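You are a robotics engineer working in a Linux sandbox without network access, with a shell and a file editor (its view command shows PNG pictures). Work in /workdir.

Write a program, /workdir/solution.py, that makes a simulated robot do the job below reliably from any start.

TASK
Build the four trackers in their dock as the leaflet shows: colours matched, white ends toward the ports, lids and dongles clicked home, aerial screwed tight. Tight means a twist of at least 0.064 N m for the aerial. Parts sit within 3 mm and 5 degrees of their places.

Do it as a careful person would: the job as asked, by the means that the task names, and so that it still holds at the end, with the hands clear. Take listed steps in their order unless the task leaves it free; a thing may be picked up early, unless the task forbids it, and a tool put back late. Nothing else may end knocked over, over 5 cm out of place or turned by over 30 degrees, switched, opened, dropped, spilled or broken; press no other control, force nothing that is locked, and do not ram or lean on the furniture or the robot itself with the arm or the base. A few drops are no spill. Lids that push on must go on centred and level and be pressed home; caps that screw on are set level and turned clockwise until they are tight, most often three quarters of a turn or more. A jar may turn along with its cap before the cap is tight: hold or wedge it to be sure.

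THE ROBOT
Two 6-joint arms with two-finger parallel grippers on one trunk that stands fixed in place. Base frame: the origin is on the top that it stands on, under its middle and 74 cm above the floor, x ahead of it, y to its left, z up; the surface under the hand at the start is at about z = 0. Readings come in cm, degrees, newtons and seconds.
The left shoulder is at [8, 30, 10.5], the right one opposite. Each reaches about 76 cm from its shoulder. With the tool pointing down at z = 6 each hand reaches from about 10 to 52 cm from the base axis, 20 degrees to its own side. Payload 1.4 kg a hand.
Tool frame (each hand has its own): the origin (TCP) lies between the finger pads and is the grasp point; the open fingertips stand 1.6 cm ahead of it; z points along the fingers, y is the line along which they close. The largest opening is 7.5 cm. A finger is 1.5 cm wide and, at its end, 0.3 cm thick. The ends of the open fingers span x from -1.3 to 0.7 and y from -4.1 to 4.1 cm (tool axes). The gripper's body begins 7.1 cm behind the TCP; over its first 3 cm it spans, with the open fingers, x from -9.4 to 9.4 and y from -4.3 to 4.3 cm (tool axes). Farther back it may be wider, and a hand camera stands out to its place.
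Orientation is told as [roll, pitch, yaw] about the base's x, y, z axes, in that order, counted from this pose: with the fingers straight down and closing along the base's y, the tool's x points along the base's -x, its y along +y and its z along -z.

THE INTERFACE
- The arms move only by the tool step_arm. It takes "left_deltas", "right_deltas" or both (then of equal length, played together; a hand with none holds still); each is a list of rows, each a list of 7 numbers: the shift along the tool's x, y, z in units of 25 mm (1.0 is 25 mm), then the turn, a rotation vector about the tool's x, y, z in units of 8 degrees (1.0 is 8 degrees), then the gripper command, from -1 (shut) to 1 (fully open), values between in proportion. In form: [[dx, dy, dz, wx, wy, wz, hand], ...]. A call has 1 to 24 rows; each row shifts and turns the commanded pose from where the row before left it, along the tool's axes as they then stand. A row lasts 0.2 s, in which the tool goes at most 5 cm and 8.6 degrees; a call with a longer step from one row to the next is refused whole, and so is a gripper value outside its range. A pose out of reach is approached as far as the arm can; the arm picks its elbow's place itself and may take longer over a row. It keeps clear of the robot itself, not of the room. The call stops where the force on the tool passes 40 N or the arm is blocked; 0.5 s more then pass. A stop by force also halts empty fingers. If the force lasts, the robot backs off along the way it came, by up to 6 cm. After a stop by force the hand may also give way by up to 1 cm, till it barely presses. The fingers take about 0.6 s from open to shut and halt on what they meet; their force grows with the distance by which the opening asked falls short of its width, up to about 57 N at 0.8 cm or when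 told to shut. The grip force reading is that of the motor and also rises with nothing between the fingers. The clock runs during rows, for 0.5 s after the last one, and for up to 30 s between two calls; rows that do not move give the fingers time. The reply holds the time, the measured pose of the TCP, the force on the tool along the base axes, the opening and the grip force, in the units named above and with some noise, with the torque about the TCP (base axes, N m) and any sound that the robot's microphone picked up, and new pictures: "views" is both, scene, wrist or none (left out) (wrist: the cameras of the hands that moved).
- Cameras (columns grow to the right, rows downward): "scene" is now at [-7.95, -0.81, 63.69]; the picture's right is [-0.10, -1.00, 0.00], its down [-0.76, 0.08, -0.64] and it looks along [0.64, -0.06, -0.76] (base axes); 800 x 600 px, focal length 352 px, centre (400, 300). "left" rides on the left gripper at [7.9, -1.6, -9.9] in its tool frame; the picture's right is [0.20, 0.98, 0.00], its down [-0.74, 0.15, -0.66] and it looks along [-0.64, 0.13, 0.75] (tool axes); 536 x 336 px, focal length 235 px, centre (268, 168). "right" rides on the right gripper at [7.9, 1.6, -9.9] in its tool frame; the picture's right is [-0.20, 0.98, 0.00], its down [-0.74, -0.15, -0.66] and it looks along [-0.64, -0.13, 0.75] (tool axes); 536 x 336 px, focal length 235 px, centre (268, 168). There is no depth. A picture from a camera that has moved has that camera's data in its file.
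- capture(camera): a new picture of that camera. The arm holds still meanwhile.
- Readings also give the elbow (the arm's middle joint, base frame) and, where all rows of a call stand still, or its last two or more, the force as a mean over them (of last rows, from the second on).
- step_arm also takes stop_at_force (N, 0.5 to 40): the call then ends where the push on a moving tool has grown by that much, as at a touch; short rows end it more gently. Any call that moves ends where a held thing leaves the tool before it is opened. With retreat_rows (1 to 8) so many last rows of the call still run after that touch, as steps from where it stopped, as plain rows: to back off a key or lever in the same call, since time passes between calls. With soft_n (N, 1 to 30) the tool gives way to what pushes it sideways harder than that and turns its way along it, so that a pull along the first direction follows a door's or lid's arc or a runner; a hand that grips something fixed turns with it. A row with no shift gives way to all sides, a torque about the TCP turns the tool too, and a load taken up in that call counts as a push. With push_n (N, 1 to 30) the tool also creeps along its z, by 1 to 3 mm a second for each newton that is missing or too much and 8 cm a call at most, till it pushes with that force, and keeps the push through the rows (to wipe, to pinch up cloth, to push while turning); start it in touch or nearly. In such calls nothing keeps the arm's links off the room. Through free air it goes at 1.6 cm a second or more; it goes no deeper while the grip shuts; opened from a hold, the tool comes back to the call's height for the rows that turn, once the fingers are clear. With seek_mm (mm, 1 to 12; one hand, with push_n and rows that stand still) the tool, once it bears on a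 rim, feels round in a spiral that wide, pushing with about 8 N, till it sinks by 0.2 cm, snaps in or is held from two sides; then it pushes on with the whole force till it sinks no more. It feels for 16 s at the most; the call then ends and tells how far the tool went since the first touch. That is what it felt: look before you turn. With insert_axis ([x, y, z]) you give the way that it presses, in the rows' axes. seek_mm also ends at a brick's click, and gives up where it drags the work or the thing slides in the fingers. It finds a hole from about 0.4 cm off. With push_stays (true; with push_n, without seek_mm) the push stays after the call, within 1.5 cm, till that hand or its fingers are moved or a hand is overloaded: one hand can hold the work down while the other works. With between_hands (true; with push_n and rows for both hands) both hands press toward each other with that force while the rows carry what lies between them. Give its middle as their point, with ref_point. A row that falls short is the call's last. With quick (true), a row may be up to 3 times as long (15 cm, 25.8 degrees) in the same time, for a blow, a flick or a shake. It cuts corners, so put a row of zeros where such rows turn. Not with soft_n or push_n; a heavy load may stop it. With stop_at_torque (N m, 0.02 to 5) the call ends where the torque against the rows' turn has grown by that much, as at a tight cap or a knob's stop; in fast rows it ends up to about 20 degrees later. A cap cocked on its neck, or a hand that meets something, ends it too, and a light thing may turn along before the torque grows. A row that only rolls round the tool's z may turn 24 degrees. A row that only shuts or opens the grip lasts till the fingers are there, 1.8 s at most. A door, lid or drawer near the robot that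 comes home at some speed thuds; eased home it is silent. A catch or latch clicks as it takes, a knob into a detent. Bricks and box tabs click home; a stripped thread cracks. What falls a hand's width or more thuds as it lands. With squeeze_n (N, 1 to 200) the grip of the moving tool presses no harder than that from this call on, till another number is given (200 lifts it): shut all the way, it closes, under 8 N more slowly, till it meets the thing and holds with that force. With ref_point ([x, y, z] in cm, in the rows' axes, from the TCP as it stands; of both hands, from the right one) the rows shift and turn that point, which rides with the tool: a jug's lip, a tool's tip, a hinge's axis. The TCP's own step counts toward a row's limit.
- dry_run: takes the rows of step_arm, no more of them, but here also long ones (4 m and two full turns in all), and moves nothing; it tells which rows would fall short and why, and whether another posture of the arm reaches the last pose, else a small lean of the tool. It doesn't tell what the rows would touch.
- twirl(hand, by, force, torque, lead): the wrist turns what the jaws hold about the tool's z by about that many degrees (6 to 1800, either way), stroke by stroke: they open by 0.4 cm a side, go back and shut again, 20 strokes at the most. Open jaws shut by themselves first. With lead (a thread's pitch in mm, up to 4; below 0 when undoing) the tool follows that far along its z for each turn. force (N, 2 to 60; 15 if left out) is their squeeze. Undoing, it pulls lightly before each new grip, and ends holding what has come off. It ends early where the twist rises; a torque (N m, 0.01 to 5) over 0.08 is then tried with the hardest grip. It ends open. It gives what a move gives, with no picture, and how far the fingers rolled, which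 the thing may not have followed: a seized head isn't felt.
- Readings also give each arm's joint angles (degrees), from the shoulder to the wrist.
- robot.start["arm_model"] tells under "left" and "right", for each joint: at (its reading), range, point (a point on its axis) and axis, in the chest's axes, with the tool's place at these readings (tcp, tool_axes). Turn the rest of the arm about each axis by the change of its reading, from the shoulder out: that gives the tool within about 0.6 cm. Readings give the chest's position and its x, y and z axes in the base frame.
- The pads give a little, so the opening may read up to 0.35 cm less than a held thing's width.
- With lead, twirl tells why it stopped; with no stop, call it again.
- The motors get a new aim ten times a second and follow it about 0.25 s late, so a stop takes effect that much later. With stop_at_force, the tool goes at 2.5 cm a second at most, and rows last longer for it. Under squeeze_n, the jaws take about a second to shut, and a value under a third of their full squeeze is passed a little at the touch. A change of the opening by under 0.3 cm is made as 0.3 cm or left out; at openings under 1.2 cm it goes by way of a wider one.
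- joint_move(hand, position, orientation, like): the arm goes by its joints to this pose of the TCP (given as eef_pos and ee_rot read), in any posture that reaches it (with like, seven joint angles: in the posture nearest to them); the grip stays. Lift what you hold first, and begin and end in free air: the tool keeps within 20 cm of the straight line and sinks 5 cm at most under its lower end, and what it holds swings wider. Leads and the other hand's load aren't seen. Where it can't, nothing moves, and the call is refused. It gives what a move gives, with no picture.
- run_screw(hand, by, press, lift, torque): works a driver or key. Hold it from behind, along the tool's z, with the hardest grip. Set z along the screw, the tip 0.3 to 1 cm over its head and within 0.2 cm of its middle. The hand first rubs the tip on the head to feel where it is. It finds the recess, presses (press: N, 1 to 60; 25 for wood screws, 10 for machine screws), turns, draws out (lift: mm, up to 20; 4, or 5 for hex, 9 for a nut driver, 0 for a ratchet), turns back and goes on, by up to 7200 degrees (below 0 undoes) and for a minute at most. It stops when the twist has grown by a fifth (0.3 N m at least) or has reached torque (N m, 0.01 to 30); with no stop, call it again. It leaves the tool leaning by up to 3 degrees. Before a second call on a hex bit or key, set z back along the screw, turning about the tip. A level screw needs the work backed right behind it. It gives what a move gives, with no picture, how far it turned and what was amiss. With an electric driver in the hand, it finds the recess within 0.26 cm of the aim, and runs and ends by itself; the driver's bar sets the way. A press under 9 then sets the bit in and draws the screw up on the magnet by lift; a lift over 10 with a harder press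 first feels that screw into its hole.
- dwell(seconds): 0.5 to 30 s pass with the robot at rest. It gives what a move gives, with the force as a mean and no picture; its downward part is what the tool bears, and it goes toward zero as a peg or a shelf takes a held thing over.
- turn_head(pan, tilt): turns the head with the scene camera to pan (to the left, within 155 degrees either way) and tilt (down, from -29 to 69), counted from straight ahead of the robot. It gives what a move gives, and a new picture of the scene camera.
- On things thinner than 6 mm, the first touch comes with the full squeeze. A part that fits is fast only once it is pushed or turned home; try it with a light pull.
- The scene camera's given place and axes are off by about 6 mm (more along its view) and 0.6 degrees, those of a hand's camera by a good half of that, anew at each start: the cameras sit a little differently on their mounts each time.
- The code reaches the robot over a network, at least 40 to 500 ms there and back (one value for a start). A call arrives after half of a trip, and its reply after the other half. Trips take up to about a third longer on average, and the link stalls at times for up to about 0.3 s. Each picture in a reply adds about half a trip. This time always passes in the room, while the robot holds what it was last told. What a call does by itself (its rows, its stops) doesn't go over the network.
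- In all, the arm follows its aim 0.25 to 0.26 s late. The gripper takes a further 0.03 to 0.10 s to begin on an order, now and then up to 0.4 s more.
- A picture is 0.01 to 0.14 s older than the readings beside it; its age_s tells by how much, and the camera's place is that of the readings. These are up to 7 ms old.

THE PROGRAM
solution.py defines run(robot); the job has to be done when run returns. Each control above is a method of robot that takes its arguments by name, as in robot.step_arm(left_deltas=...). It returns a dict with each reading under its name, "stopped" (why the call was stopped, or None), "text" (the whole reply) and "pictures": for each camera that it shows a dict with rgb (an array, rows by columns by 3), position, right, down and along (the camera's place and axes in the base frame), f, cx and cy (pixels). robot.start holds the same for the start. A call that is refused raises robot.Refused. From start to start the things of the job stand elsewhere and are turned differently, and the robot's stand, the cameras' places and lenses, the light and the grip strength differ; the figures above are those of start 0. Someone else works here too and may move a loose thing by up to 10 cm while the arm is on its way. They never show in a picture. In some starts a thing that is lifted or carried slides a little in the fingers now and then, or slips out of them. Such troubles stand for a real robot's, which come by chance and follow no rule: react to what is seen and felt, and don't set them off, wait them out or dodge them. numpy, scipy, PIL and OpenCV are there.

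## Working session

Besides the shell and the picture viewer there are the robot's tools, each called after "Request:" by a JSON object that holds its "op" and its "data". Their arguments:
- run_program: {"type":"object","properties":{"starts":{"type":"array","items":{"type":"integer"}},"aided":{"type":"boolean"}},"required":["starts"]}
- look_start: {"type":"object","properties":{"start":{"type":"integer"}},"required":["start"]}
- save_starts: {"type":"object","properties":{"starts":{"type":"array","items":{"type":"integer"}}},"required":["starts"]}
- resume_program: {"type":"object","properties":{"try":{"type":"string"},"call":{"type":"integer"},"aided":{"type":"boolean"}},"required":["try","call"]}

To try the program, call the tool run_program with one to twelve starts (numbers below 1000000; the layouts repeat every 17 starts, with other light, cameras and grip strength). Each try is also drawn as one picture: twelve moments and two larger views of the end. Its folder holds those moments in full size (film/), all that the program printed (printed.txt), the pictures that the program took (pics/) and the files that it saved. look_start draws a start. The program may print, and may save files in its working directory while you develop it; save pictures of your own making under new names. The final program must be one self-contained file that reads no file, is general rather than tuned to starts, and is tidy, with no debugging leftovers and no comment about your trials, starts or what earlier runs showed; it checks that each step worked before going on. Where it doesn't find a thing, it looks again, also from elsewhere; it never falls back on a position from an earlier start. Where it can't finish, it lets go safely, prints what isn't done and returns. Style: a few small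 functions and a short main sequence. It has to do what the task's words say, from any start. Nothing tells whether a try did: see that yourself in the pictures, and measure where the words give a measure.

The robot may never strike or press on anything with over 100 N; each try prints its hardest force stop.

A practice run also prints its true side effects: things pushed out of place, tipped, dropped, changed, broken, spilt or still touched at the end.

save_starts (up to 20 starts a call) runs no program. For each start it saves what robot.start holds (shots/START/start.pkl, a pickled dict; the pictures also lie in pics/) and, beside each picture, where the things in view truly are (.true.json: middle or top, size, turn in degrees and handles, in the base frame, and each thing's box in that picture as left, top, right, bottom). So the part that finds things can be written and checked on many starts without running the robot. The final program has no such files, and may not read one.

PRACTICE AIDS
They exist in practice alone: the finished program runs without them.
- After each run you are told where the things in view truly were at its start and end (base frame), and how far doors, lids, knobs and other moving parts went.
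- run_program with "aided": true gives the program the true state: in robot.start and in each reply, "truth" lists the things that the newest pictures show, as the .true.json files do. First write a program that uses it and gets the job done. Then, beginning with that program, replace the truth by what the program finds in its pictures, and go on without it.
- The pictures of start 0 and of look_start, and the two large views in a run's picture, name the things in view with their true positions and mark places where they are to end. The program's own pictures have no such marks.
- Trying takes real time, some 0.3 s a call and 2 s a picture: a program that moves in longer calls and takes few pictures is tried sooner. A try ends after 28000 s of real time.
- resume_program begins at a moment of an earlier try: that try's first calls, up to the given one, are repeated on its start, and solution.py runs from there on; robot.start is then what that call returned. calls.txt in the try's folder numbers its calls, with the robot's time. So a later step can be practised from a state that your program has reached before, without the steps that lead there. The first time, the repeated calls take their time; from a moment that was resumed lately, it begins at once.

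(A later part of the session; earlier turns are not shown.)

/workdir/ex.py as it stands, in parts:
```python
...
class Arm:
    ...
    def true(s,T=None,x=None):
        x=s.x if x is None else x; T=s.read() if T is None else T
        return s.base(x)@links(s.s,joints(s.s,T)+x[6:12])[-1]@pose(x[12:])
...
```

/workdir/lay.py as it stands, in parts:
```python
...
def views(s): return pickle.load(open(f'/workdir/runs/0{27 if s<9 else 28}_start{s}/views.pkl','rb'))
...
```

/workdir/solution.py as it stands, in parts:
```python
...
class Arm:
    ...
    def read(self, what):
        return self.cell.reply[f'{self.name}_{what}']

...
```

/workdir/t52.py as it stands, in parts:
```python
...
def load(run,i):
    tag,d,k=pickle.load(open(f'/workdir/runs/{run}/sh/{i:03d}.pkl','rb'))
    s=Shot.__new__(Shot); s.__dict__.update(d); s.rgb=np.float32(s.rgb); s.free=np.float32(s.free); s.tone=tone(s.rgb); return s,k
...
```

View /workdir/v/end088.png

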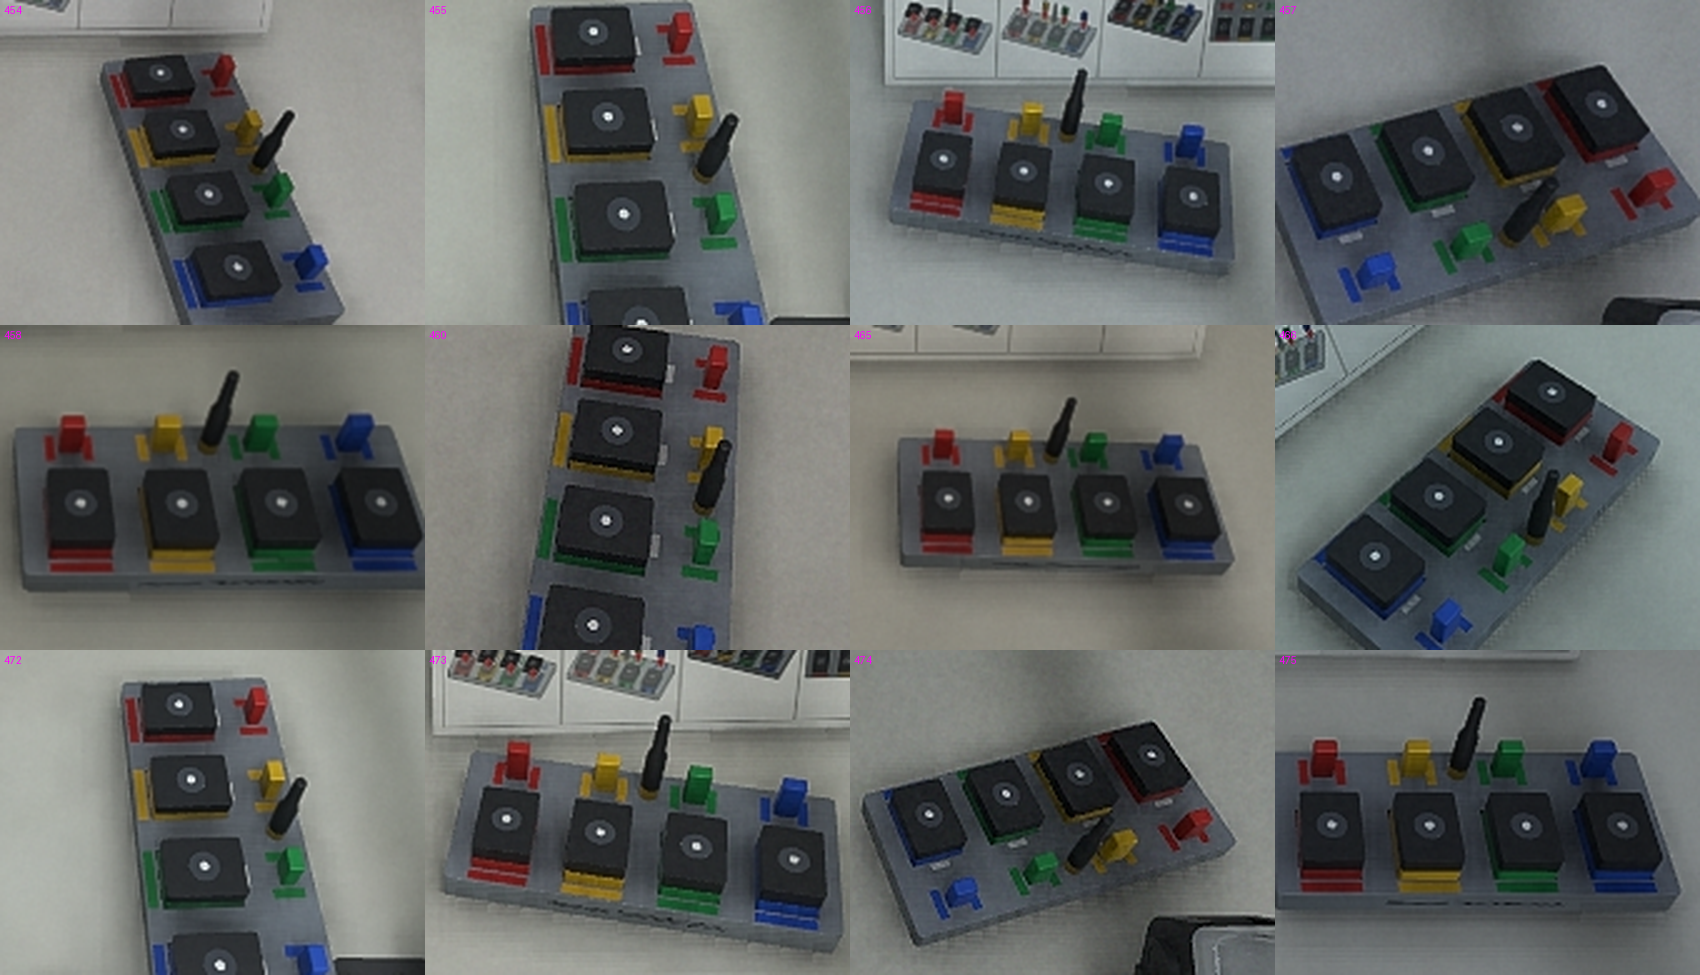

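View /workdir/runs/088_start466/film.png

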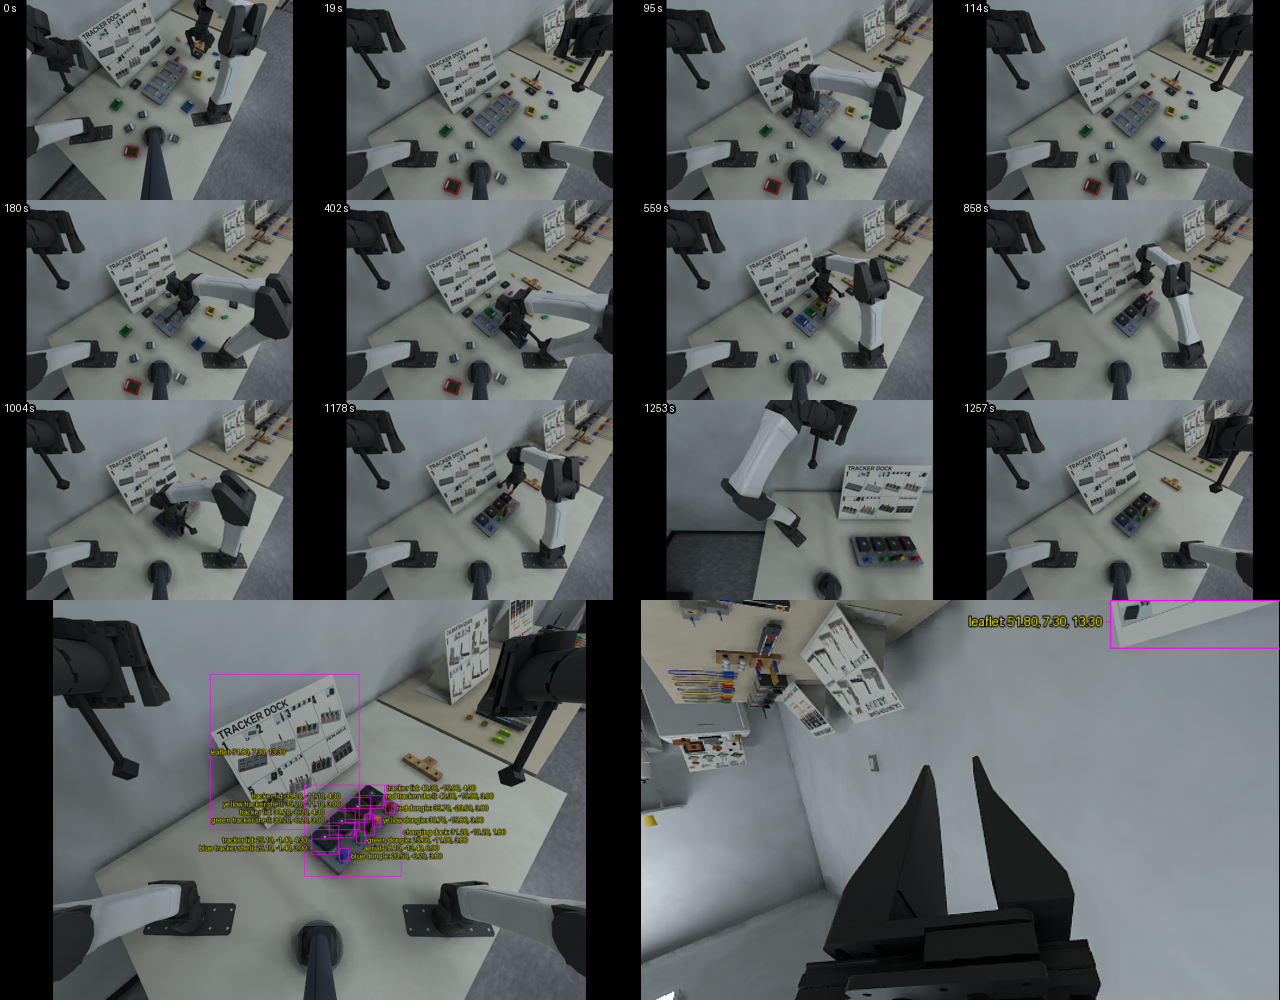

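```bash
cd /workdir && python - <<'E'
import json,glob,pickle,re
for s in (1010,1027,1044,7):
    for f in glob.glob(f'/workdir/shots/{s}/**/*.true.json',recursive=True):
        t=open(f).read()
        for m in re.finditer(r'leaflet',t): print(s,f.split('/')[-1],re.sub(r'\s+',' ',t[m.start():m.start()+160]))
for f in glob.glob('/workdir/runs/027_start7/views.pkl'):
    for v in pickle.load(open(f,'rb')):
        print([x for x in v.get('truth',[]) if 'leaflet' in str(x)][:1])
E
grep -n -i -E "trial|start [0-9]|layout|debug|TODO|run [0-9]|earlier" solution.py; sed -n 1,14p solution.py; grep -c "print(" solution.py; python -m pyflakes solution.py 2>&1 | head
```

```text
[]
[]
[]
[]
[]
[]
[]
[]
2164:    todo = sorted(pending(cell), key=lambda job: (list(SEATS).index(job[0]), room(job[1])))
2165:    jobs = [(job if job in STOCK else (job[0], None), place_of(*job)) for job in todo]
"""Builds the four trackers in their dock, in the leaflet's order: aerial, shells, batteries, lids, dongles.

Lengths are in cm, angles in degrees, forces in N. Poses are 4x4 matrices in the base frame unless said otherwise.
"""
from collections import namedtuple
from copy import copy
from itertools import product

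import cv2
import numpy as np
from scipy.spatial.transform import Rotation

inv, norm = np.linalg.inv, np.linalg.norm
rng = np.random.default_rng(0)
4
python3.13: No module named pyflakes
```

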